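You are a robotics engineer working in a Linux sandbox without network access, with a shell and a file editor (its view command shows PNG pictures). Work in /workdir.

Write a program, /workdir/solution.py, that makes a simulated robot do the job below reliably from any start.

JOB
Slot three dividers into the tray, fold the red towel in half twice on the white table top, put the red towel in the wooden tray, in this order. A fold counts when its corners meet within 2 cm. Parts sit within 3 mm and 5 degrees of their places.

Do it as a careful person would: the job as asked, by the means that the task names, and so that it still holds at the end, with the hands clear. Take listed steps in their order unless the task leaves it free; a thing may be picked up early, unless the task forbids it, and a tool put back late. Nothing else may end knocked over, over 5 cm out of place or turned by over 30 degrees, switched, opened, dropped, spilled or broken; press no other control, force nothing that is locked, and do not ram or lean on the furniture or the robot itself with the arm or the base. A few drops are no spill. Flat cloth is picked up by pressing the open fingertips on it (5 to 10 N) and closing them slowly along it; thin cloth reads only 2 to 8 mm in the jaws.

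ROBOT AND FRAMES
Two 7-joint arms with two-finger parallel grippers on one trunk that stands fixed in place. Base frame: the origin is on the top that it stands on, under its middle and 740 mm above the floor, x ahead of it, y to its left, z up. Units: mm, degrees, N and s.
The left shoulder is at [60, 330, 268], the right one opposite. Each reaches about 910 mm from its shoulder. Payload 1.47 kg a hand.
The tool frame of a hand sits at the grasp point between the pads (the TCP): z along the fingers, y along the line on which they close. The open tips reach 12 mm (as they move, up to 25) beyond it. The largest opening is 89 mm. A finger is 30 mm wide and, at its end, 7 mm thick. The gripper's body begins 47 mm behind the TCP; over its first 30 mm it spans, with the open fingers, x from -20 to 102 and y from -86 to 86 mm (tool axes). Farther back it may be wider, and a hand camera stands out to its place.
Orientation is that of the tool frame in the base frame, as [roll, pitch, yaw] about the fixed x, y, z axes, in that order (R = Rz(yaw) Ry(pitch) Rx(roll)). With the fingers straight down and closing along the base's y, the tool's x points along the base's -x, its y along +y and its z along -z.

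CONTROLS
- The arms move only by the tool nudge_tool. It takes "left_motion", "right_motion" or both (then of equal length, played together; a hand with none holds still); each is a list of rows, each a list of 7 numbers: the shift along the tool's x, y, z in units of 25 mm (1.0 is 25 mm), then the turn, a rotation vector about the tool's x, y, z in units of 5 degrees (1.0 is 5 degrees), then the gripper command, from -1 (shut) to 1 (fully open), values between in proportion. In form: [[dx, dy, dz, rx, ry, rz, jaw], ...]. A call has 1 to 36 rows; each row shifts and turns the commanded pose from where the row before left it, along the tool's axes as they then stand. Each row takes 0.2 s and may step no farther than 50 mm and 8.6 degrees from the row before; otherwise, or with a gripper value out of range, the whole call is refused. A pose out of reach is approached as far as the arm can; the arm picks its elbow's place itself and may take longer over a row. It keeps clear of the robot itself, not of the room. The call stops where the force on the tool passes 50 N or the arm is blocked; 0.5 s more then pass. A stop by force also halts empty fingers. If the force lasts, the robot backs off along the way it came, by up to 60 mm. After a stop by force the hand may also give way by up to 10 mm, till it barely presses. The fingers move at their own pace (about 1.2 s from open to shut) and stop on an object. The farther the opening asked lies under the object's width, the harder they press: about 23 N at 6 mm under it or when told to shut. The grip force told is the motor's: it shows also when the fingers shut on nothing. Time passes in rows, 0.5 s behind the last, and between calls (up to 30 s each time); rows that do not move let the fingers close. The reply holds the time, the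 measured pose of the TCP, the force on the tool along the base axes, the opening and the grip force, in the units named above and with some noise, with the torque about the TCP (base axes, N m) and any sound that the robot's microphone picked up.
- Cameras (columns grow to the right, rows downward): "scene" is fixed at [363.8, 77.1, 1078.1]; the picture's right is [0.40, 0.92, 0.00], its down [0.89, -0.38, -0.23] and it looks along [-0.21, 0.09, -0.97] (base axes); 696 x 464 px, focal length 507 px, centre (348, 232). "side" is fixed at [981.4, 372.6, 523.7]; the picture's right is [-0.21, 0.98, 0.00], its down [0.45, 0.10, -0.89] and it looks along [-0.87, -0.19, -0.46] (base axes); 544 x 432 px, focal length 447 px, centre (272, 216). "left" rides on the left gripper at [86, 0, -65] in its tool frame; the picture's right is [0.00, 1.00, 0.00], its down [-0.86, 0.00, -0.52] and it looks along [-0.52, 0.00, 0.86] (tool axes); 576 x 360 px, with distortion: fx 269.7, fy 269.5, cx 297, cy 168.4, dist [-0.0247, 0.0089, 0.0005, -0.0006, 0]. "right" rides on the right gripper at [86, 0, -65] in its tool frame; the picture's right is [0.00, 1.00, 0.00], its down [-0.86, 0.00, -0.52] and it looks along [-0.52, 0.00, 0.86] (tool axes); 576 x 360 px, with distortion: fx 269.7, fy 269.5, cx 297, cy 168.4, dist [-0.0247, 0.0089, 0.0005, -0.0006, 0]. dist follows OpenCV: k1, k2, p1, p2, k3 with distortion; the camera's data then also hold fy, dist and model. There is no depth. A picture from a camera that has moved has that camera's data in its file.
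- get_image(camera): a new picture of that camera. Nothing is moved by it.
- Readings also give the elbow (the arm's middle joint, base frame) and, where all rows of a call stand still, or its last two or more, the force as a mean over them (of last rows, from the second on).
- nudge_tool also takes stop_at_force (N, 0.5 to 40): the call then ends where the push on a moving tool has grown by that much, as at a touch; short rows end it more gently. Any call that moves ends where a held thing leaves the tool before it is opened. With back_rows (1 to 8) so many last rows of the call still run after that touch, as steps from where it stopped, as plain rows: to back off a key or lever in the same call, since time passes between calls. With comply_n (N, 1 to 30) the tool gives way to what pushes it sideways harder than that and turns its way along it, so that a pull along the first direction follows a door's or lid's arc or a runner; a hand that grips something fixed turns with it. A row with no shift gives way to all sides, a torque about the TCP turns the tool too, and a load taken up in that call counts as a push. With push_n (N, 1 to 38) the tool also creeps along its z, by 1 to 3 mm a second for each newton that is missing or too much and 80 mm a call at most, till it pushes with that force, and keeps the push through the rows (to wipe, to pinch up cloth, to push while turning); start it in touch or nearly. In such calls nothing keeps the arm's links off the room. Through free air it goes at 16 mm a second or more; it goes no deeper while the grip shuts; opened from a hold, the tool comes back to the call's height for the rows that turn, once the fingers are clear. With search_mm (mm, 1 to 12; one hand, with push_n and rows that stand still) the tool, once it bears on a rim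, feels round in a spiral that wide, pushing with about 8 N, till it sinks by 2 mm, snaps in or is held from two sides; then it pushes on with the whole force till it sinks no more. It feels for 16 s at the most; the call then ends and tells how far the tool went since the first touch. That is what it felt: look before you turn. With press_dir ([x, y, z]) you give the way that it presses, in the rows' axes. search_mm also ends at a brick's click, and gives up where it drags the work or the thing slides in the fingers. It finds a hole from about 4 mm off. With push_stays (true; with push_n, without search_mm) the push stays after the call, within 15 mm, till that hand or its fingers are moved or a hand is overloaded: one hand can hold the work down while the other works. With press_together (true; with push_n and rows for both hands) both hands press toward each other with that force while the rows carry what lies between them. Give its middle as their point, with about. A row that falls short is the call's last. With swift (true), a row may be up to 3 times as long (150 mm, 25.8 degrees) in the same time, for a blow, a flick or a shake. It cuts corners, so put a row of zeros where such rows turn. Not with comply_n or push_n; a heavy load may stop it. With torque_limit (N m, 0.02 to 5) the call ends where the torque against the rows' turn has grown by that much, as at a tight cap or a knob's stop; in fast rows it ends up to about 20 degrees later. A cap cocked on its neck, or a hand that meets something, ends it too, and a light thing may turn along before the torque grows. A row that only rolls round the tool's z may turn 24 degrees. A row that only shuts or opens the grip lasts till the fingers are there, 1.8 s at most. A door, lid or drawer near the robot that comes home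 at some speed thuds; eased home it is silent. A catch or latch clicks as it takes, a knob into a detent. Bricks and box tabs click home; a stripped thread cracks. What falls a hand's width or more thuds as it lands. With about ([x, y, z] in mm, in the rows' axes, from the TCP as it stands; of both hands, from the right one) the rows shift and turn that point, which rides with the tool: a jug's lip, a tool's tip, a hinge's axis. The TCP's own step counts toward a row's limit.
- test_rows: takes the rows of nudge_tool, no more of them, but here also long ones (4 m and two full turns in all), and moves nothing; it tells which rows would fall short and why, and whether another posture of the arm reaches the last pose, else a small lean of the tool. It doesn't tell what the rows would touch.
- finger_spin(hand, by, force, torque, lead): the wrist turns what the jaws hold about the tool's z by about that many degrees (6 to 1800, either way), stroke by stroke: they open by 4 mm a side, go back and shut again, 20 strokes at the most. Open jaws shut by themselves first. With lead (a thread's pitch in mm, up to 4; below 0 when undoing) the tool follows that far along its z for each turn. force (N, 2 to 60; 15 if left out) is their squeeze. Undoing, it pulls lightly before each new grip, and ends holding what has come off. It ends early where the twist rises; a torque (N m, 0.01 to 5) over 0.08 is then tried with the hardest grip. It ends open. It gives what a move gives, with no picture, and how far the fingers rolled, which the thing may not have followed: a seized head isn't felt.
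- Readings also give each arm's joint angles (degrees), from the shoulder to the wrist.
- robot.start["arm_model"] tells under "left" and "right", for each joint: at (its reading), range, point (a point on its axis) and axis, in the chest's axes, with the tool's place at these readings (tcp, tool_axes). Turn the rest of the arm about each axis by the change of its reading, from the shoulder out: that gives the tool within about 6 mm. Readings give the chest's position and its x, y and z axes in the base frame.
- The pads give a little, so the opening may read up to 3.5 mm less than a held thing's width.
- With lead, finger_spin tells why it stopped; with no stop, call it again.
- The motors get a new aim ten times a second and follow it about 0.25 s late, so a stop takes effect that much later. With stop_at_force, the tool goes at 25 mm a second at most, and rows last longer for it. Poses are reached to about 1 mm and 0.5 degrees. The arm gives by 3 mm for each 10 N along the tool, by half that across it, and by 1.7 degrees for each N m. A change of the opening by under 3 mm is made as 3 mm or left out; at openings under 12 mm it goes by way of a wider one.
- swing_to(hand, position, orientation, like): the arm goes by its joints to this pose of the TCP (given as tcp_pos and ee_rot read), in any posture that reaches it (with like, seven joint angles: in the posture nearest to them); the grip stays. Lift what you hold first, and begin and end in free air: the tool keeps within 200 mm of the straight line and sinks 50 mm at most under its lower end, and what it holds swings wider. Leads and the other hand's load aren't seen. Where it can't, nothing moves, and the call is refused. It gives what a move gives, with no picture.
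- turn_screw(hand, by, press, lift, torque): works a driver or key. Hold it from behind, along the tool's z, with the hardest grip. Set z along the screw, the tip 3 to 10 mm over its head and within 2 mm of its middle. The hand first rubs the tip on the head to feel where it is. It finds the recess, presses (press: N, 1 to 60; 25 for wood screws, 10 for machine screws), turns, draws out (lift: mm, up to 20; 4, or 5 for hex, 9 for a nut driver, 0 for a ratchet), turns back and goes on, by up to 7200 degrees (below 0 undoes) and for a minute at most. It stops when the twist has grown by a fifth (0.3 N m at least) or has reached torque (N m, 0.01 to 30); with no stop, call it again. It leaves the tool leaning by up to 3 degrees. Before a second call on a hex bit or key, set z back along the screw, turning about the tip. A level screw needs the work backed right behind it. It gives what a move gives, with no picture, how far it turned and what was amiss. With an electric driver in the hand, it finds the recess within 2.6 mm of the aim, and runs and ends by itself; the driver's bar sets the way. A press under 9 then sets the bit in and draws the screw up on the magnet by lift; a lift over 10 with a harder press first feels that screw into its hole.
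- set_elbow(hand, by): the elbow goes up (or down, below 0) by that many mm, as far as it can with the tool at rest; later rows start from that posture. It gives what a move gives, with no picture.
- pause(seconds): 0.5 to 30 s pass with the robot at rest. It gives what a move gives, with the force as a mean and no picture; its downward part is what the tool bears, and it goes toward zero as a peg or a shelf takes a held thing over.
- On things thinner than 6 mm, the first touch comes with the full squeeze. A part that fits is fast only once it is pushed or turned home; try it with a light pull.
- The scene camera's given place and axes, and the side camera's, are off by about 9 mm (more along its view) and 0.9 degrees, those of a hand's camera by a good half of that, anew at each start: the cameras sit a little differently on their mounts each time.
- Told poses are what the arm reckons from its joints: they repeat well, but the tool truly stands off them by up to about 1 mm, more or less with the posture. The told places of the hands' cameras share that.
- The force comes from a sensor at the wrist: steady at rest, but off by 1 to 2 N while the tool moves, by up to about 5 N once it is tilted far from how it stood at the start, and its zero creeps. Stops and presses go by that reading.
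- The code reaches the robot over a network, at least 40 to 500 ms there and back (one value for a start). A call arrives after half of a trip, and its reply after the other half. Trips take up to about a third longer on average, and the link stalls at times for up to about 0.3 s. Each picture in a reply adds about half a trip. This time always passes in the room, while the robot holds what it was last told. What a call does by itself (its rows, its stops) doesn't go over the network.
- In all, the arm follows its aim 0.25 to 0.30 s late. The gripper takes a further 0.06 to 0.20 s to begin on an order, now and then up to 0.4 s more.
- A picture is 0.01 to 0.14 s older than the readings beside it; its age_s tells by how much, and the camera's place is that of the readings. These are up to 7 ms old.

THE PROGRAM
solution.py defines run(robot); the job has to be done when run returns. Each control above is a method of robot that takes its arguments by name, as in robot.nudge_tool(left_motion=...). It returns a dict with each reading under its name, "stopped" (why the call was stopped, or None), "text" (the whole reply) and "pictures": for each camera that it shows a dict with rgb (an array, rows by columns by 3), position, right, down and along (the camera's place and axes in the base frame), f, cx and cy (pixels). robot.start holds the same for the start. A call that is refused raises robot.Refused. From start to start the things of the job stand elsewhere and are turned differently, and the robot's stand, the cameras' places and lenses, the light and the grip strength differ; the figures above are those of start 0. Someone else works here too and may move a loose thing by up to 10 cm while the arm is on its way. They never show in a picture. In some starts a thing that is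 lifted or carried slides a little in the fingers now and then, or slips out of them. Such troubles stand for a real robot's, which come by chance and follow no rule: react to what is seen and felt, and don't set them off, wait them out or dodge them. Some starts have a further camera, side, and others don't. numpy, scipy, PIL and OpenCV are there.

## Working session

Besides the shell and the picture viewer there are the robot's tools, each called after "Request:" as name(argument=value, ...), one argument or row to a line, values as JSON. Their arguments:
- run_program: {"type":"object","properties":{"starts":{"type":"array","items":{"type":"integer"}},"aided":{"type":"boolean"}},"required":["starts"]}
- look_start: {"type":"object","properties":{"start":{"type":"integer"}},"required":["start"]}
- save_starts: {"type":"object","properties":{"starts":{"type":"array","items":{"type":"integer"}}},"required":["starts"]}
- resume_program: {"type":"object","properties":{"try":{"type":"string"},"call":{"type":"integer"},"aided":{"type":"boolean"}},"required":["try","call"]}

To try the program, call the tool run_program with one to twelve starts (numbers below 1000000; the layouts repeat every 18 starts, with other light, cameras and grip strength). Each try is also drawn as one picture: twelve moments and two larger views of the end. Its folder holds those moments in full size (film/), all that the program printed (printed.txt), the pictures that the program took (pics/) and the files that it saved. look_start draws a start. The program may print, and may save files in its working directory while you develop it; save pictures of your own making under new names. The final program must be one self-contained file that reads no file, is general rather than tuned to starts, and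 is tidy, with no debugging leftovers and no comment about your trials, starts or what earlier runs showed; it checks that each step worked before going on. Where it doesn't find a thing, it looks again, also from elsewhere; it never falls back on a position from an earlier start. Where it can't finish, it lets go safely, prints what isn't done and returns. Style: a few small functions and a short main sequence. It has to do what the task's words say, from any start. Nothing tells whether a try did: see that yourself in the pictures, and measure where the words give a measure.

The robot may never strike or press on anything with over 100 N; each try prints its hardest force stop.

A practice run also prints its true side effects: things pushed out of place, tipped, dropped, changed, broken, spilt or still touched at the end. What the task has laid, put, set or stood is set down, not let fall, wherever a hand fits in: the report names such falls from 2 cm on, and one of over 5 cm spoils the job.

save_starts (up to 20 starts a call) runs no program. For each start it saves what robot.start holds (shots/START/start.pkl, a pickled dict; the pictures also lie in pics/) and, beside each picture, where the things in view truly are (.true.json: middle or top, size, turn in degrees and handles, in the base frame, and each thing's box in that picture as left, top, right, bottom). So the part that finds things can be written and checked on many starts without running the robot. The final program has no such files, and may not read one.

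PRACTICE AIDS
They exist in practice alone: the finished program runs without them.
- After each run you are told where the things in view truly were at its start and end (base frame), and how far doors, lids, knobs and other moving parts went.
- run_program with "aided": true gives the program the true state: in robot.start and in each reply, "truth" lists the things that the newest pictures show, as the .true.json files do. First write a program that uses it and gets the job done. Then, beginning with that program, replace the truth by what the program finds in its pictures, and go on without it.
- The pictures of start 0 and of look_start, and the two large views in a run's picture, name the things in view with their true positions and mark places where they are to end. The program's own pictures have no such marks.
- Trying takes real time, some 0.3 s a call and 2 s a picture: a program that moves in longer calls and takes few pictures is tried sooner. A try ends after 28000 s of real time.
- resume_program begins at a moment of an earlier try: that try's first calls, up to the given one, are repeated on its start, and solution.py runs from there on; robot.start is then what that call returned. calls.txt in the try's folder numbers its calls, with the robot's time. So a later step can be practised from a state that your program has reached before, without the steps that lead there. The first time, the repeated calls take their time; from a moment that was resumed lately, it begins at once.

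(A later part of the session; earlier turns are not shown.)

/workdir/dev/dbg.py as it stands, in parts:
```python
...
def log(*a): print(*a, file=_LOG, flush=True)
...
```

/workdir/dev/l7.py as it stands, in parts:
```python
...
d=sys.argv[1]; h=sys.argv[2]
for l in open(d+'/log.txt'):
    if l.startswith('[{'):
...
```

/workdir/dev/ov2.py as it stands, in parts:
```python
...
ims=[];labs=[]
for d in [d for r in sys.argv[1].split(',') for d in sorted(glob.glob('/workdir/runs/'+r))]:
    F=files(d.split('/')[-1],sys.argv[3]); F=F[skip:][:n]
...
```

Request:
run_program(
  starts=[0,1,3,4,6,9],
  aided=true,
)

```text
start 0: the program ran to its end; ended at 142 s after 80 calls; force stops 0; side effects: lt towel is still touched; picture: runs/027_start0/film.png
truly, at the start (base frame, mm): tray divider middle [280.0, -180.0, 30.0], turned 178.0 degrees; tray divider middle [281.0, -140.0, 30.0], turned 178.0 degrees; tray divider middle [282.0, -100.0, 30.0], turned 178.0 degrees; red towel middle [234.0, 113.0, 22.0], its own corners [[336.0, 174.0, 1.0], [249.0, 229.0, 1.0], [83.0, 60.0, 1.0], [291.0, 15.0, 1.0]], 28% lying open; white table top top [100.0, 200.0, 0.0], turned 90.0 degrees; wooden tray top [274.0, 550.0, 6.0], turned 90.0 degrees; wooden tray middle [222.0, 550.0, 20.0], turned 90.0 degrees; slotted block middle [281.0, -140.0, 11.0], turned 178.0 degrees
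truly, at the end (base frame, mm): tray divider middle [280.0, -180.0, 30.0], turned 178.0 degrees; tray divider middle [281.0, -140.0, 30.0], turned 178.0 degrees; tray divider middle [282.0, -100.0, 30.0], turned 178.0 degrees; red towel middle [279.0, 136.0, 64.0], its own corners [[272.0, -137.0, 136.0], [391.0, 73.0, 3.0], [270.0, 421.0, 127.0], [384.0, 202.0, 1.0]], 27% lying open; white table top top [100.0, 200.0, 0.0], turned 90.0 degrees; wooden tray top [274.0, 550.0, 6.0], turned 90.0 degrees; slotted block middle [281.0, -140.0, 11.0], turned 178.0 degrees; wooden tray middle [222.0, 550.0, 20.0], turned 90.0 degrees

start 1: the program ran to its end; ended at 121 s after 82 calls; force stops 0; side effects: lt towel is still touched; picture: runs/027_start1/film.png
truly, at the start (base frame, mm): tray divider middle [252.0, 208.0, 30.0], turned -15.0 degrees; tray divider middle [242.0, 169.0, 30.0], turned -15.0 degrees; tray divider middle [232.0, 130.0, 30.0], turned -15.0 degrees; red towel middle [175.0, -136.0, 20.0], its own corners [[95.0, -208.0, 1.0], [210.0, -229.0, 1.0], [315.0, -55.0, 1.0], [97.0, 13.0, 1.0]], 31% lying open; white table top top [300.0, -200.0, 0.0], turned -90.0 degrees; wooden tray top [126.0, -550.0, 6.0], turned -90.0 degrees; slotted block middle [242.0, 169.0, 11.0], turned -15.0 degrees; wooden tray middle [178.0, -550.0, 20.0], turned -90.0 degrees
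truly, at the end (base frame, mm): tray divider middle [252.0, 208.0, 30.0], turned -15.0 degrees; tray divider middle [242.0, 169.0, 30.0], turned -15.0 degrees; tray divider middle [232.0, 131.0, 30.0], turned -14.0 degrees; red towel middle [274.0, -137.0, 66.0], its own corners [[270.0, 141.0, 134.0], [401.0, -49.0, 4.0], [267.0, -421.0, 106.0], [354.0, -218.0, 7.0]], 26% lying open; white table top top [300.0, -200.0, 0.0], turned -90.0 degrees; wooden tray top [126.0, -550.0, 6.0], turned -90.0 degrees; slotted block middle [242.0, 169.0, 11.0], turned -15.0 degrees; wooden tray middle [178.0, -550.0, 20.0], turned -90.0 degrees

start 3: the program ran to its end; ended at 120 s after 71 calls; force stops 0; side effects: lt towel is still touched; picture: runs/027_start3/film.png
truly, at the start (base frame, mm): tray divider middle [258.0, -259.0, 30.0], turned 168.0 degrees; tray divider middle [267.0, -220.0, 30.0], turned 168.0 degrees; tray divider middle [275.0, -181.0, 30.0], turned 168.0 degrees; red towel middle [214.0, 59.0, 20.0], its own corners [[311.0, 133.0, 1.0], [210.0, 167.0, 1.0], [68.0, -6.0, 1.0], [228.0, -105.0, 1.0]], 30% lying open; white table top top [100.0, 200.0, 0.0], turned 90.0 degrees; wooden tray top [274.0, 550.0, 6.0], turned 90.0 degrees; slotted block middle [267.0, -220.0, 11.0], turned 168.0 degrees; wooden tray middle [222.0, 550.0, 20.0], turned 90.0 degrees
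truly, at the end (base frame, mm): tray divider middle [258.0, -259.0, 30.0], turned 168.0 degrees; tray divider middle [267.0, -220.0, 30.0], turned 168.0 degrees; tray divider middle [275.0, -181.0, 30.0], turned 168.0 degrees; red towel middle [285.0, 147.0, 76.0], its own corners [[270.0, -138.0, 123.0], [404.0, 67.0, 1.0], [271.0, 420.0, 123.0], [251.0, 282.0, 108.0]], 32% lying open; white table top top [100.0, 200.0, 0.0], turned 90.0 degrees; wooden tray top [274.0, 550.0, 6.0], turned 90.0 degrees; slotted block middle [267.0, -220.0, 11.0], turned 168.0 degrees; wooden tray middle [222.0, 550.0, 20.0], turned 90.0 degrees

start 4: the program ran to its end; ended at 122 s after 71 calls; force stops 0; side effects: lt towel is still touched; picture: runs/027_start4/film.png
truly, at the start (base frame, mm): tray divider middle [161.0, 178.0, 30.0], turned -3.0 degrees; tray divider middle [159.0, 138.0, 30.0], turned -3.0 degrees; tray divider middle [157.0, 98.0, 30.0], turned -3.0 degrees; red towel middle [282.0, -118.0, 19.0], its own corners [[170.0, -180.0, 14.0], [279.0, -217.0, 1.0], [411.0, -76.0, 1.0], [257.0, 4.0, 1.0]], 23% lying open; white table top top [300.0, -200.0, 0.0], turned -90.0 degrees; wooden tray top [126.0, -550.0, 6.0], turned -90.0 degrees; wooden tray middle [178.0, -550.0, 20.0], turned -90.0 degrees; slotted block middle [159.0, 138.0, 11.0], turned -3.0 degrees
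truly, at the end (base frame, mm): tray divider middle [161.0, 178.0, 30.0], turned -3.0 degrees; tray divider middle [159.0, 138.0, 30.0], turned -3.0 degrees; tray divider middle [157.0, 98.0, 30.0], turned -3.0 degrees; red towel middle [271.0, -134.0, 67.0], its own corners [[271.0, 138.0, 134.0], [246.0, -77.0, 1.0], [271.0, -417.0, 130.0], [368.0, -193.0, 5.0]], 21% lying open; white table top top [300.0, -200.0, 0.0], turned -90.0 degrees; wooden tray top [126.0, -550.0, 6.0], turned -90.0 degrees; slotted block middle [159.0, 138.0, 11.0], turned -3.0 degrees; wooden tray middle [178.0, -550.0, 20.0], turned -90.0 degrees

start 6: the program ran to its end; ended at 126 s after 72 calls; force stops 0; side effects: lt towel is still touched; picture: runs/027_start6/film.png
truly, at the start (base frame, mm): tray divider middle [153.0, 223.0, 30.0], turned 21.0 degrees; tray divider middle [167.0, 185.0, 30.0], turned 21.0 degrees; tray divider middle [182.0, 148.0, 30.0], turned 21.0 degrees; red towel middle [271.0, -126.0, 20.0], its own corners [[185.0, -196.0, 1.0], [287.0, -238.0, 3.0], [398.0, -54.0, 1.0], [226.0, -36.0, 1.0]], 22% lying open; white table top top [300.0, -200.0, 0.0], turned -90.0 degrees; wooden tray top [126.0, -550.0, 6.0], turned -90.0 degrees; wooden tray middle [178.0, -550.0, 20.0], turned -90.0 degrees
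truly, at the end (base frame, mm): tray divider middle [153.0, 223.0, 30.0], turned 21.0 degrees; tray divider middle [167.0, 185.0, 30.0], turned 21.0 degrees; tray divider middle [182.0, 148.0, 30.0], turned 21.0 degrees; red towel middle [276.0, -139.0, 70.0], its own corners [[271.0, 139.0, 131.0], [326.0, -53.0, 2.0], [270.0, -423.0, 118.0], [367.0, -233.0, 3.0]], 24% lying open; white table top top [300.0, -200.0, 0.0], turned -90.0 degrees; wooden tray top [126.0, -550.0, 6.0], turned -90.0 degrees; slotted block middle [167.0, 185.0, 11.0], turned 21.0 degrees; wooden tray middle [178.0, -550.0, 20.0], turned -90.0 degrees

start 9: the program ran to its end; ended at 130 s after 64 calls; force stops 0; side effects: lt towel is still touched; picture: runs/027_start9/film.png
truly, at the start (base frame, mm): tray divider middle [294.0, -148.0, 30.0], turned 160.0 degrees; tray divider middle [308.0, -110.0, 30.0], turned 160.0 degrees; tray divider middle [322.0, -72.0, 30.0], turned 160.0 degrees; red towel middle [235.0, 147.0, 19.0], its own corners [[316.0, 213.0, 1.0], [206.0, 245.0, 1.0], [103.0, 62.0, 1.0], [262.0, 0.0, 1.0]], 27% lying open; white table top top [100.0, 200.0, 0.0], turned 90.0 degrees; wooden tray top [274.0, 550.0, 6.0], turned 90.0 degrees; wooden tray middle [222.0, 550.0, 20.0], turned 90.0 degrees; slotted block middle [308.0, -110.0, 11.0], turned 160.0 degrees
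truly, at the end (base frame, mm): tray divider middle [294.0, -148.0, 30.0], turned 160.0 degrees; tray divider middle [308.0, -110.0, 30.0], turned 160.0 degrees; tray divider middle [322.0, -72.0, 30.0], turned 160.0 degrees; red towel middle [352.0, 78.0, 409.0], its own corners [[324.0, 75.0, 692.0], [314.0, 17.0, 395.0], [393.0, 69.0, 153.0], [310.0, 11.0, 277.0]], 9% lying open; white table top top [100.0, 200.0, 0.0], turned 90.0 degrees; wooden tray top [274.0, 550.0, 6.0], turned 90.0 degrees; slotted block middle [308.0, -110.0, 11.0], turned 160.0 degrees
```

```bash
cd /workdir/dev; cat > lg.py <<'E'
# compact log: lg.py runs regex-to-keep
import sys,glob,re
for d in [d for r in sys.argv[1].split(',') for d in sorted(glob.glob('/workdir/runs/'+r))]:
    out=[]
    for l in open(d+'/log.txt'):
        if not re.search(sys.argv[2],l): continue
        l=re.sub(r'F\[[^]]*\]|array|np\.\w+|\.0\b','',l); l=re.sub(r'(\d\d\.\d)\d+',r'\1',l); l=re.sub(r',? +',' ',l).strip()
        out.append(l[:int(sys.argv[3]) if len(sys.argv)>3 else 140])
    print('---',d.split('/')[-1]); print('\n'.join(out))
E
python3 lg.py '027_*' '^[^ ]|S air|T .* laid' | grep -v corners
```

```text
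--- 027_start0
lowest (([404.  37.2 417.5]) [54.2 52.9 50.1])
lowest (([363.3 36.2 413.1]) [37.8 23.5 41.4])
S air t 74.3 call 40 | l [329 70 691 241 20] w2.8 | r [363 32 424 -72 -90] w2
length 276.9
lowest (([283.7 66.9 166.1]) [30.8 36.8 54.3])
S air t 113.8 call 61 | l [282 72 175 95 -90] w1.5 | r [330 70 690 56 20] w2
length 523.9
stretch 537.9 [0 0 0.2 0.2 0.4 0.6 1 1.8]
T #22 laid t 140.4 call 78 ([[272 -137 136] [391 73 3] [270 421 127] [384 202 1]] 0.27 146)
T #23 laid t 140.4 call 79 ([[272 -137 136] [391 73 3] [270 421 127] [384 202 1]] 0.27 146)
T #24 laid t 140.4 call 80 ([[272 -137 136] [391 73 3] [270 421 127] [384 202 1]] 0.27 146)
--- 027_start1
lowest (([299.9 -67.6 306.9]) [54.7 37.2 14.9])
S air t 49.5 call 32 | l [302 -63 317 50 -90] w1.5 | r [330 -69 690 44 20] w0.8
length 383.0
STOP 53.3 stopped in row 11 (right hand): the held thing left the tool; the commanded pose is now the measured one
lowest (([305.4 -63.1 161.1]) [48.8 48.7 45.7])
lowest (([348.8 -51.3 173.5]) [39.1 48.2 48.5])
S air t 93.2 call 61 | l [330 -71 690 229 20] w1.5 | r [348 -55 184 265 -90] w1.9
length 516.4
stretch 546.4 [0.1 0 -0 0 0.2 0.2 0 0.3 0.6 1.2]
T #22 laid t 120.2 call 80 ([[270 141 134] [401 -49 4] [267 -421 106] [354 -218 7]] 0.26 146)
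T #23 laid t 120.2 call 81 ([[270 141 134] [401 -49 4] [267 -421 106] [354 -218 7]] 0.26 146)
T #24 laid t 120.2 call 82 ([[270 141 134] [401 -49 4] [267 -421 106] [354 -218 7]] 0.26 146)
--- 027_start3
lowest (([358.1 93.  308.5]) [46.8 40.5 29.2])
S air t 58.7 call 32 | l [331 68 689 -44 20] w2.7 | r [361 88 318 -50 -90] w1.6
length 381.5
lowest (([315.3 36.1 149.6]) [37.2 27.2 21.6])
S air t 94 call 53 | l [319 41 160 50 -90] w1.6 | r [330 70 691 56 20] w1.6
length 540.4
stretch 546.4 [0.2 0.3 -0.1 0.3 0.1 0.4 0.8]
T #19 laid t 118.6 call 69 ([[270 -138 123] [404 67 1] [270 421 123] [250 283 108]] 0.32 149)
T #20 laid t 118.6 call 70 ([[270 -138 123] [404 67 1] [271 420 123] [251 282 108]] 0.32 149)
T #21 laid t 118.6 call 71 ([[270 -138 123] [404 67 1] [271 420 123] [251 282 108]] 0.32 149)
--- 027_start4
lowest (([376.1 -84.7 278.4]) [27.5 23.2 25.0])
S air t 59.3 call 32 | l [377 -80 289 72 -90] w1.6 | r [331 -70 690 44 20] w2.9
length 411.5
lowest (([360.4 -87.8 154. ]) [46.7 40.7 29.6])
S air t 95.6 call 53 | l [330 -70 690 -56 20] w1.6 | r [363 -91 164 -50 -90] w1.9
length 535.9
stretch 541.9 [0.2 0 0.2 0.4 0.5 0.8 1]
T #19 laid t 120.7 call 69 ([[271 138 134] [246 -77 1] [271 -417 130] [368 -193 5]] 0.21 142)
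T #20 laid t 120.7 call 70 ([[271 138 134] [246 -77 1] [271 -417 130] [368 -193 5]] 0.21 142)
T #21 laid t 120.7 call 71 ([[271 138 134] [246 -77 1] [271 -417 130] [368 -193 5]] 0.21 142)
--- 027_start6
lowest (([342.1 -73.8 282.4]) [18.3 8.470698 21.3])
S air t 57.6 call 32 | l [343 -69 293 72 -90] w1.6 | r [330 -69 690 44 20] w12.5
length 407.6
lowest (([281.3 -74.5 169.2]) [29.4 21.6 24.2])
S air t 96.2 call 53 | l [329 -69 690 -56 20] w1.6 | r [282 -80 178 -72 -90] w1.6
length 520.8
stretch 534.8 [0 0 0.1 0.2 0.4 0.6 1 1.2]
T #19 laid t 124.2 call 70 ([[271 139 131] [326 -53 2] [270 -423 118] [367 -233 3]] 0.24 152)
T #20 laid t 124.2 call 71 ([[271 139 131] [326 -53 2] [270 -423 118] [367 -233 3]] 0.24 152)
T #21 laid t 124.2 call 72 ([[271 139 131] [326 -53 2] [270 -423 118] [367 -233 3]] 0.24 152)
--- 027_start9
lowest None
lowest (([380.4 -7.9 309. ]) [32.6 31.1 24.1])
S air t 79.8 call 40 | l [329 69 691 241 20] w2.8 | r [384 -12 318 -50 -90] w2.5
length 380.9
lowest None
lowest None
```

```bash
cd /workdir/dev && cat mk.sh && cat lib1.py && cat cam.py
```

```text
#!/bin/bash
cd /workdir; cat dev/lib1.py dev/cam.py dev/tv.py dev/dbg.py $(for f in "$@"; do echo dev/$f.py; done) > solution.py; python3 -m py_compile solution.py && python3 -m pyflakes solution.py 2>/dev/null | grep undefined
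from collections import namedtuple
from functools import cached_property
from itertools import product

import numpy as np
import cv2
from scipy.ndimage import gaussian_filter1d, map_coordinates, minimum_filter1d
from scipy.optimize import least_squares
from scipy.spatial.transform import Rotation

HANDS = ('left', 'right')
SHOULDER = {'left': np.array([60., 330.]), 'right': np.array([60., -330.])}
OTHER = {'left': 'right', 'right': 'left'}
SIDE = {'left': 1, 'right': -1}
OPEN = 89.


def wrap(angle, period=360.):
    return (angle + period / 2) % period - period / 2


def bearing(v):
    return np.degrees(np.arctan2(v[1], v[0]))


def unit(angle):
    return np.array([np.cos(np.radians(angle)), np.sin(np.radians(angle))])


def attitude(heading, pitch=0.):
    """Tool axes: fingers down, camera side toward `heading`, fingers swung to that side by `pitch`."""
    return Rotation.from_euler('ZXY', [heading, 180, pitch], degrees=True).as_matrix()


def lean(hand, point):
    """Outward tilt of the tool for points that an upright tool doesn't reach."""
    v = point[:2] - SHOULDER[hand]
    beyond = max(0., np.hypot(np.hypot(*v) - 76, point[2] - 22) - 625)
    within = max(0., 290 - np.hypot(*v)) * np.clip((point[2] - 40) / 120, 0, 1)
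    return Rotation.from_rotvec(np.r_[unit(bearing(v) - 90), 0] * (.28 * beyond - .2 * within), degrees=True).as_matrix()


def tool_axes(hand, pose):
    return lean(hand, pose) @ attitude(*pose[3:])


class Rig:
    def __init__(self, robot):
        self.robot, self.state = robot, robot.start
        self.jaw = {hand: OPEN for hand in HANDS}
        self.mount = {}

    def call(self, name, **args):
        reply = getattr(self.robot, name)(**args)
        if 't' in reply:
            self.state = reply
        return reply

    def read(self, hand, what):
        return np.array(self.state[f'{hand}_{what}'], float)

    def axes(self, hand):
        return Rotation.from_euler('xyz', self.read(hand, 'ee_rot'), degrees=True).as_matrix()

    def pose(self, hand):
        """[x, y, z, heading, pitch]"""
        R = lean(hand, self.read(hand, 'tcp_pos')).T @ self.axes(hand)
        heading = bearing(R[:, 1]) + 90
        return np.r_[self.read(hand, 'tcp_pos'), heading, np.degrees(np.arctan2(R[:2, 2] @ unit(heading), -R[2, 2]))]

    def polar(self, hand, pose):
        v = pose[:2] - SHOULDER[hand]
        return np.array([np.hypot(*v), bearing(v), pose[2], wrap(pose[3] - bearing(v)), pose[4]])

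    def path(self, hand, goal, arc, n):
        a, b = self.polar(hand, self.pose(hand)), self.polar(hand, goal)
        s = np.linspace(0, 1, n + 1)[:, None]
        q = a + (b - a) * s
        xy = SHOULDER[hand] + q[:, :1] * unit(q[:, 1]).T if arc else self.pose(hand)[:2] * (1 - s) + goal[:2] * s
        return np.c_[xy, q[:, 2], q[:, 1] + q[:, 3], q[:, 4]]

    def follow(self, paths, **options):
        """Run the hands through lists of poses, in step."""
        frames = {hand: [(self.read(hand, 'tcp_pos'), self.axes(hand))] + [(pose[:3], tool_axes(hand, pose)) for pose in path]
                  for hand, path in paths.items()}
        legs = [[(q - p, R, Rotation.from_matrix(R.T @ Q).as_rotvec(degrees=True)) for (p, R), (q, Q) in zip(f, f[1:])]
                for f in frames.values()]
        rows = []
        for leg in zip(*legs):
            n = int(max(max(np.linalg.norm(shift) / 49, np.linalg.norm(spin) / 8.4) for shift, _, spin in leg)) + 1
            rows += [[np.r_[shift @ R @ turn(spin * i / n) / 25 / n, spin / 5 / n, 2 * self.jaw[hand] / OPEN - 1].tolist()
                      for hand, (shift, R, spin) in zip(paths, leg)] for i in range(n)]
        for i in range(0, len(rows), 36):
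            motions = {f'{hand}_motion': list(motion) for hand, motion in zip(paths, zip(*rows[i:i + 36]))}
            stopped = self.call('nudge_tool', **motions, **options)['stopped']
            if stopped:
                return stopped

    def move(self, goals, step=45., arc=False, **options):
        goals = {hand: np.array(goal, float) for hand, goal in goals.items()}
        n = 1
        for hand, goal in goals.items():
            steps = np.diff(self.path(hand, goal, arc, 20), axis=0)
            n = max(n, 20 * np.linalg.norm(steps[:, :3], axis=1).max() / step, 20 * np.abs(steps[:, 3:]).sum(1).max() / 7.5)
        return self.follow({hand: self.path(hand, goal, arc, int(np.ceil(n)))[1:] for hand, goal in goals.items()}, **options)

    def posture(self, hand, pose):
        """Joint angles for a pose, with the elbow in the upright plane through the shoulder."""
        model = self.robot.start['arm_model'][hand]
        points, axes = np.array(model['point']), np.array(model['axis'])
        target = pose[:3] - self.robot.start['chest position']

        def miss(free):
            turns = Rotation.from_rotvec(axes * (np.insert(free, 2, 0) - model['at'])[:, None], degrees=True).as_matrix()
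            p, R = np.array(model['tcp']), np.array(model['tool_axes']).T
            for point, turn in zip(points[::-1], turns[::-1]):
                p, R = point + turn @ (p - point), turn @ R
            return np.r_[p - target, 100 * (R - tool_axes(hand, pose)).ravel()]

        sign = -axes[0, 2]
        _, azimuth, _, twist, _ = self.polar(hand, pose)
        return np.insert(least_squares(miss, [-sign * azimuth, -10, 130, 0, 60, sign * twist]).x, 2, 0)

    def swing(self, hand, goal):
        goal = np.array(goal, float)
        sweep = abs(self.polar(hand, goal)[1] - self.polar(hand, self.pose(hand))[1])
        for pose in self.path(hand, goal, True, int(sweep // 70) + 1)[1:]:
            angles = Rotation.from_matrix(tool_axes(hand, pose)).as_euler('xyz', degrees=True)
            stopped = self.call('swing_to', hand=hand, position=pose[:3].tolist(), orientation=angles.tolist(),
                                like=self.posture(hand, pose).tolist())['stopped']
            if stopped:
                return stopped

    def grip(self, openings, rows=1, **options):
        motions = {}
        for hand, opening in openings.items():
            steps = np.linspace(self.jaw[hand], opening, rows + 1)[1:]
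            motions[f'{hand}_motion'] = [[0.] * 6 + [float(2 * s / OPEN - 1)] for s in steps]
            self.jaw[hand] = opening
        return self.call('nudge_tool', **motions, **options)['stopped']

    def picture(self, hand):
        data = self.call('get_image', camera=hand)['pictures'][hand]
        if hand not in self.mount:
            self.mount[hand] = find_mount([self.robot.start['pictures'][hand], data])[0]
        tool, mount = np.array([data['right'], data['down'], data['along']]).T @ LENS_AXES, self.mount[hand]
        return Picture(data, self.read(hand, 'tcp_pos') + tool @ (LENS_AT + mount[:3]), LENS_AXES @ (tool @ turn(mount[3:])).T)

    def look(self, hand, spot, height, heading=0., pitch=12.):
        """Picture from `height` above `spot`."""
        self.swing(hand, [*(np.r_[spot[:2], height] - attitude(heading, pitch) @ LENS_AT), heading, pitch])
        return self.picture(hand)

    def park(self, hand):
        self.swing(hand, [*(SHOULDER[hand] + 300 * unit(30 * SIDE[hand])), 400, 0, 10])


# ---------------------------------------------------------------- cameras
LENS_AT = np.array([86., 0., -64.5])
LENS_AXES = np.array([[0., 1., 0.], [-.856, 0., -.517], [-.517, 0., .856]])
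FINGER = np.array([[[-12.6, 43.67, -20], [-12.6, 43.67, 6]], [[-10, 43.73, 11.2], [10, 43.55, 10.92]],
                   [[16.8, 46.9, 10.5], [16.8, 48.9, 10.55]], [[17.5, 50.3, 7], [17.5, 50.3, 0]],
                   [[10, 56.8, -9], [10, 56.9, -18]]])       # outline of an open finger as its camera sees it


def turn(rotvec):
    return Rotation.from_rotvec(rotvec, degrees=True).as_matrix()


class Picture:
    def __init__(self, data, position, axes):
        self.data, self.position, self.axes = data, position, axes

    @cached_property
    def gray(self):
        return cv2.GaussianBlur(self.data['rgb'].astype(np.float32).mean(2), (0, 0), .6)

    @cached_property
    def colour(self):
        """Per pixel: log brightness, redness and yellowness, all zero on the white table."""
        L = np.log(cv2.GaussianBlur(self.data['rgb'].astype(np.float32), (0, 0), .7) + 4)
        light, red, yellow = L.mean(2), L[..., 0] - L[..., 1], L[..., 1] - L[..., 2]
        white = light > np.percentile(light, 80)
        return [c - np.median(c[white]) for c in (light, red, yellow)]

    def project(self, points):
        d = self.data
        Y = (points - self.position) @ self.axes.T
        x, y = (Y[..., i] / np.maximum(Y[..., 2], 1e-3) for i in (0, 1))
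        k1, k2, p1, p2, _ = d['dist']
        r2 = np.minimum(x * x + y * y, 4)
        g = 1 + r2 * (k1 + r2 * k2)
        return np.stack([d['f'] * (x * g + 2 * p1 * x * y + p2 * (r2 + 2 * x * x)) + d['cx'],
                         d['fy'] * (y * g + p1 * (r2 + 2 * y * y) + 2 * p2 * x * y) + d['cy']], -1)

    def rays(self, pixels):
        d = self.data
        K = np.array([[d['f'], 0, d['cx']], [0, d['fy'], d['cy']], [0, 0, 1]])
        flat = cv2.undistortPoints(np.array(pixels, float).reshape(-1, 1, 2), K, np.array(d['dist'], float))[:, 0]
        rays = np.c_[flat, np.ones(len(flat))] @ self.axes
        return rays / np.linalg.norm(rays, axis=1, keepdims=True)

    def hit(self, pixels, z):
        """Points at height z that these pixels show."""
        rays = self.rays(pixels)
        return self.position + rays * ((z - self.position[2]) / rays[:, 2:])


def meeting(origins, rays):
    """The point nearest to some rays, and its mean distance from them."""
    across = [np.eye(3) - np.outer(ray, ray) for ray in rays]
    point = np.linalg.solve(sum(across), sum(A @ origin for A, origin in zip(across, origins)))
    return point, np.mean([np.linalg.norm(A @ (point - origin)) for A, origin in zip(across, origins)])


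def pick(image, pixels):
    """Values of an image at pixel places; NaN outside of it."""
    flat = pixels.reshape(-1, 2).T[::-1]
    return map_coordinates(image, flat, order=1, cval=np.nan).reshape(pixels.shape[:-1])


def along(segments, spacing):
    """Points on line segments, and for each a point a little farther on."""
    points = [(a + (b - a) * s, a + (b - a) * (s + .001)) for a, b in segments
              for n in [int(np.linalg.norm(b - a) / spacing) + 2] for s in (np.arange(n) + .5) / n]
    return np.array(points).transpose(1, 0, 2)


def normals(pixels, onward):
    t = onward - pixels
    return t[:, ::-1] * [1, -1] / np.linalg.norm(t, axis=1, keepdims=True)


def steepest(image, pixels, normal, reach):
    """Places near `pixels` where the image rises most steeply along `normal`, and that slope."""
    s = np.arange(-reach - .5, reach + .6, .25)
    profile = pick(image, pixels[:, None] + normal[:, None] * s[:, None])
    slope = gaussian_filter1d(np.nan_to_num(np.gradient(profile, .25, axis=1)), 2.5, axis=1)
    k, i = slope[:, 1:-1].argmax(1) + 1, np.arange(len(pixels))
    a, b, c = slope[i, k - 1], slope[i, k], slope[i, k + 1]
    offset = s[k] + .25 * np.clip((a - c) / np.minimum(2 * (a - 2 * b + c), -1e-9), -1, 1)
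    return pixels + normal * offset[:, None], b * np.isfinite(profile).all(1)


def fit_edges(views, guess, reaches, prior, least):
    """Fit parameters so that model edges lie on rising edges of images; gives them and the share of edge found.

    `views` lists (image, model); model(q) gives pixels on the edges and pixels a little farther on, clockwise.
    """
    q = np.array(guess, float)
    for reach in reaches:
        found = []
        for image, model in views:
            pixels, onward = model(q)
            normal = normals(pixels, onward)
            found.append((model, normal, *steepest(image, pixels, normal, reach)))

        def miss(p):
            return np.concatenate([((model(p)[0] - seen) * normal).sum(1) * (slope > least)
                                   for model, normal, seen, slope in found] + [(p - guess) * prior])

        fit = least_squares(miss, q, loss='cauchy', f_scale=reach / 6, diff_step=1e-5, max_nfev=30)
        q = fit.x
    slopes = np.concatenate([f[3] for f in found])
    return q, np.sum((slopes > least) & (np.abs(fit.fun[:len(slopes)]) < .8)) / max(1, np.sum(slopes != 0))


def find_mount(shots):
    """Shift and turn of a hand camera on its mount, from pictures of its own open fingers."""
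    outline = along(np.r_[FINGER, FINGER[:, ::-1] * [1, -1, 1]], 1.2)

    def model(m):
        return Picture(shots[0], LENS_AT + m[:3], LENS_AXES @ turn(m[3:]).T).project(outline)

    images = [Picture(shot, None, None).gray for shot in shots]
    light, normal = np.log(np.max(images, axis=0) + 5), normals(*model(np.zeros(6)))

    def contrast(m):
        pixels = model(m)[0]
        return np.nansum(np.minimum(pick(light, pixels + 4 * normal) - pick(light, pixels - 4 * normal), .4))

    shifts = product(range(-14, 15, 2), range(-14, 15, 2), range(-12, 13, 4))
    guess = max((np.r_[LENS_AXES.T @ shift, 0, 0, 0] for shift in shifts), key=contrast)
    return fit_edges([(image, model) for image in images], guess, (7, 4, 2.5), [0, 0, 0, .6, .6, .6], 3)


def box_outline(pic, centre, axes, size):
    """The edges of a box that bound it in a picture, clockwise, in the box's own axes."""
    corners = np.array(list(product((-.5, .5), repeat=3))) * size
    Y = (centre + corners @ axes.T - pic.position) @ pic.axes.T
    hull = cv2.convexHull((Y[:, :2] / Y[:, 2:]).astype(np.float32), returnPoints=False)[:, 0]
    return np.stack([corners[hull], corners[np.roll(hull, -1)]], 1)
```

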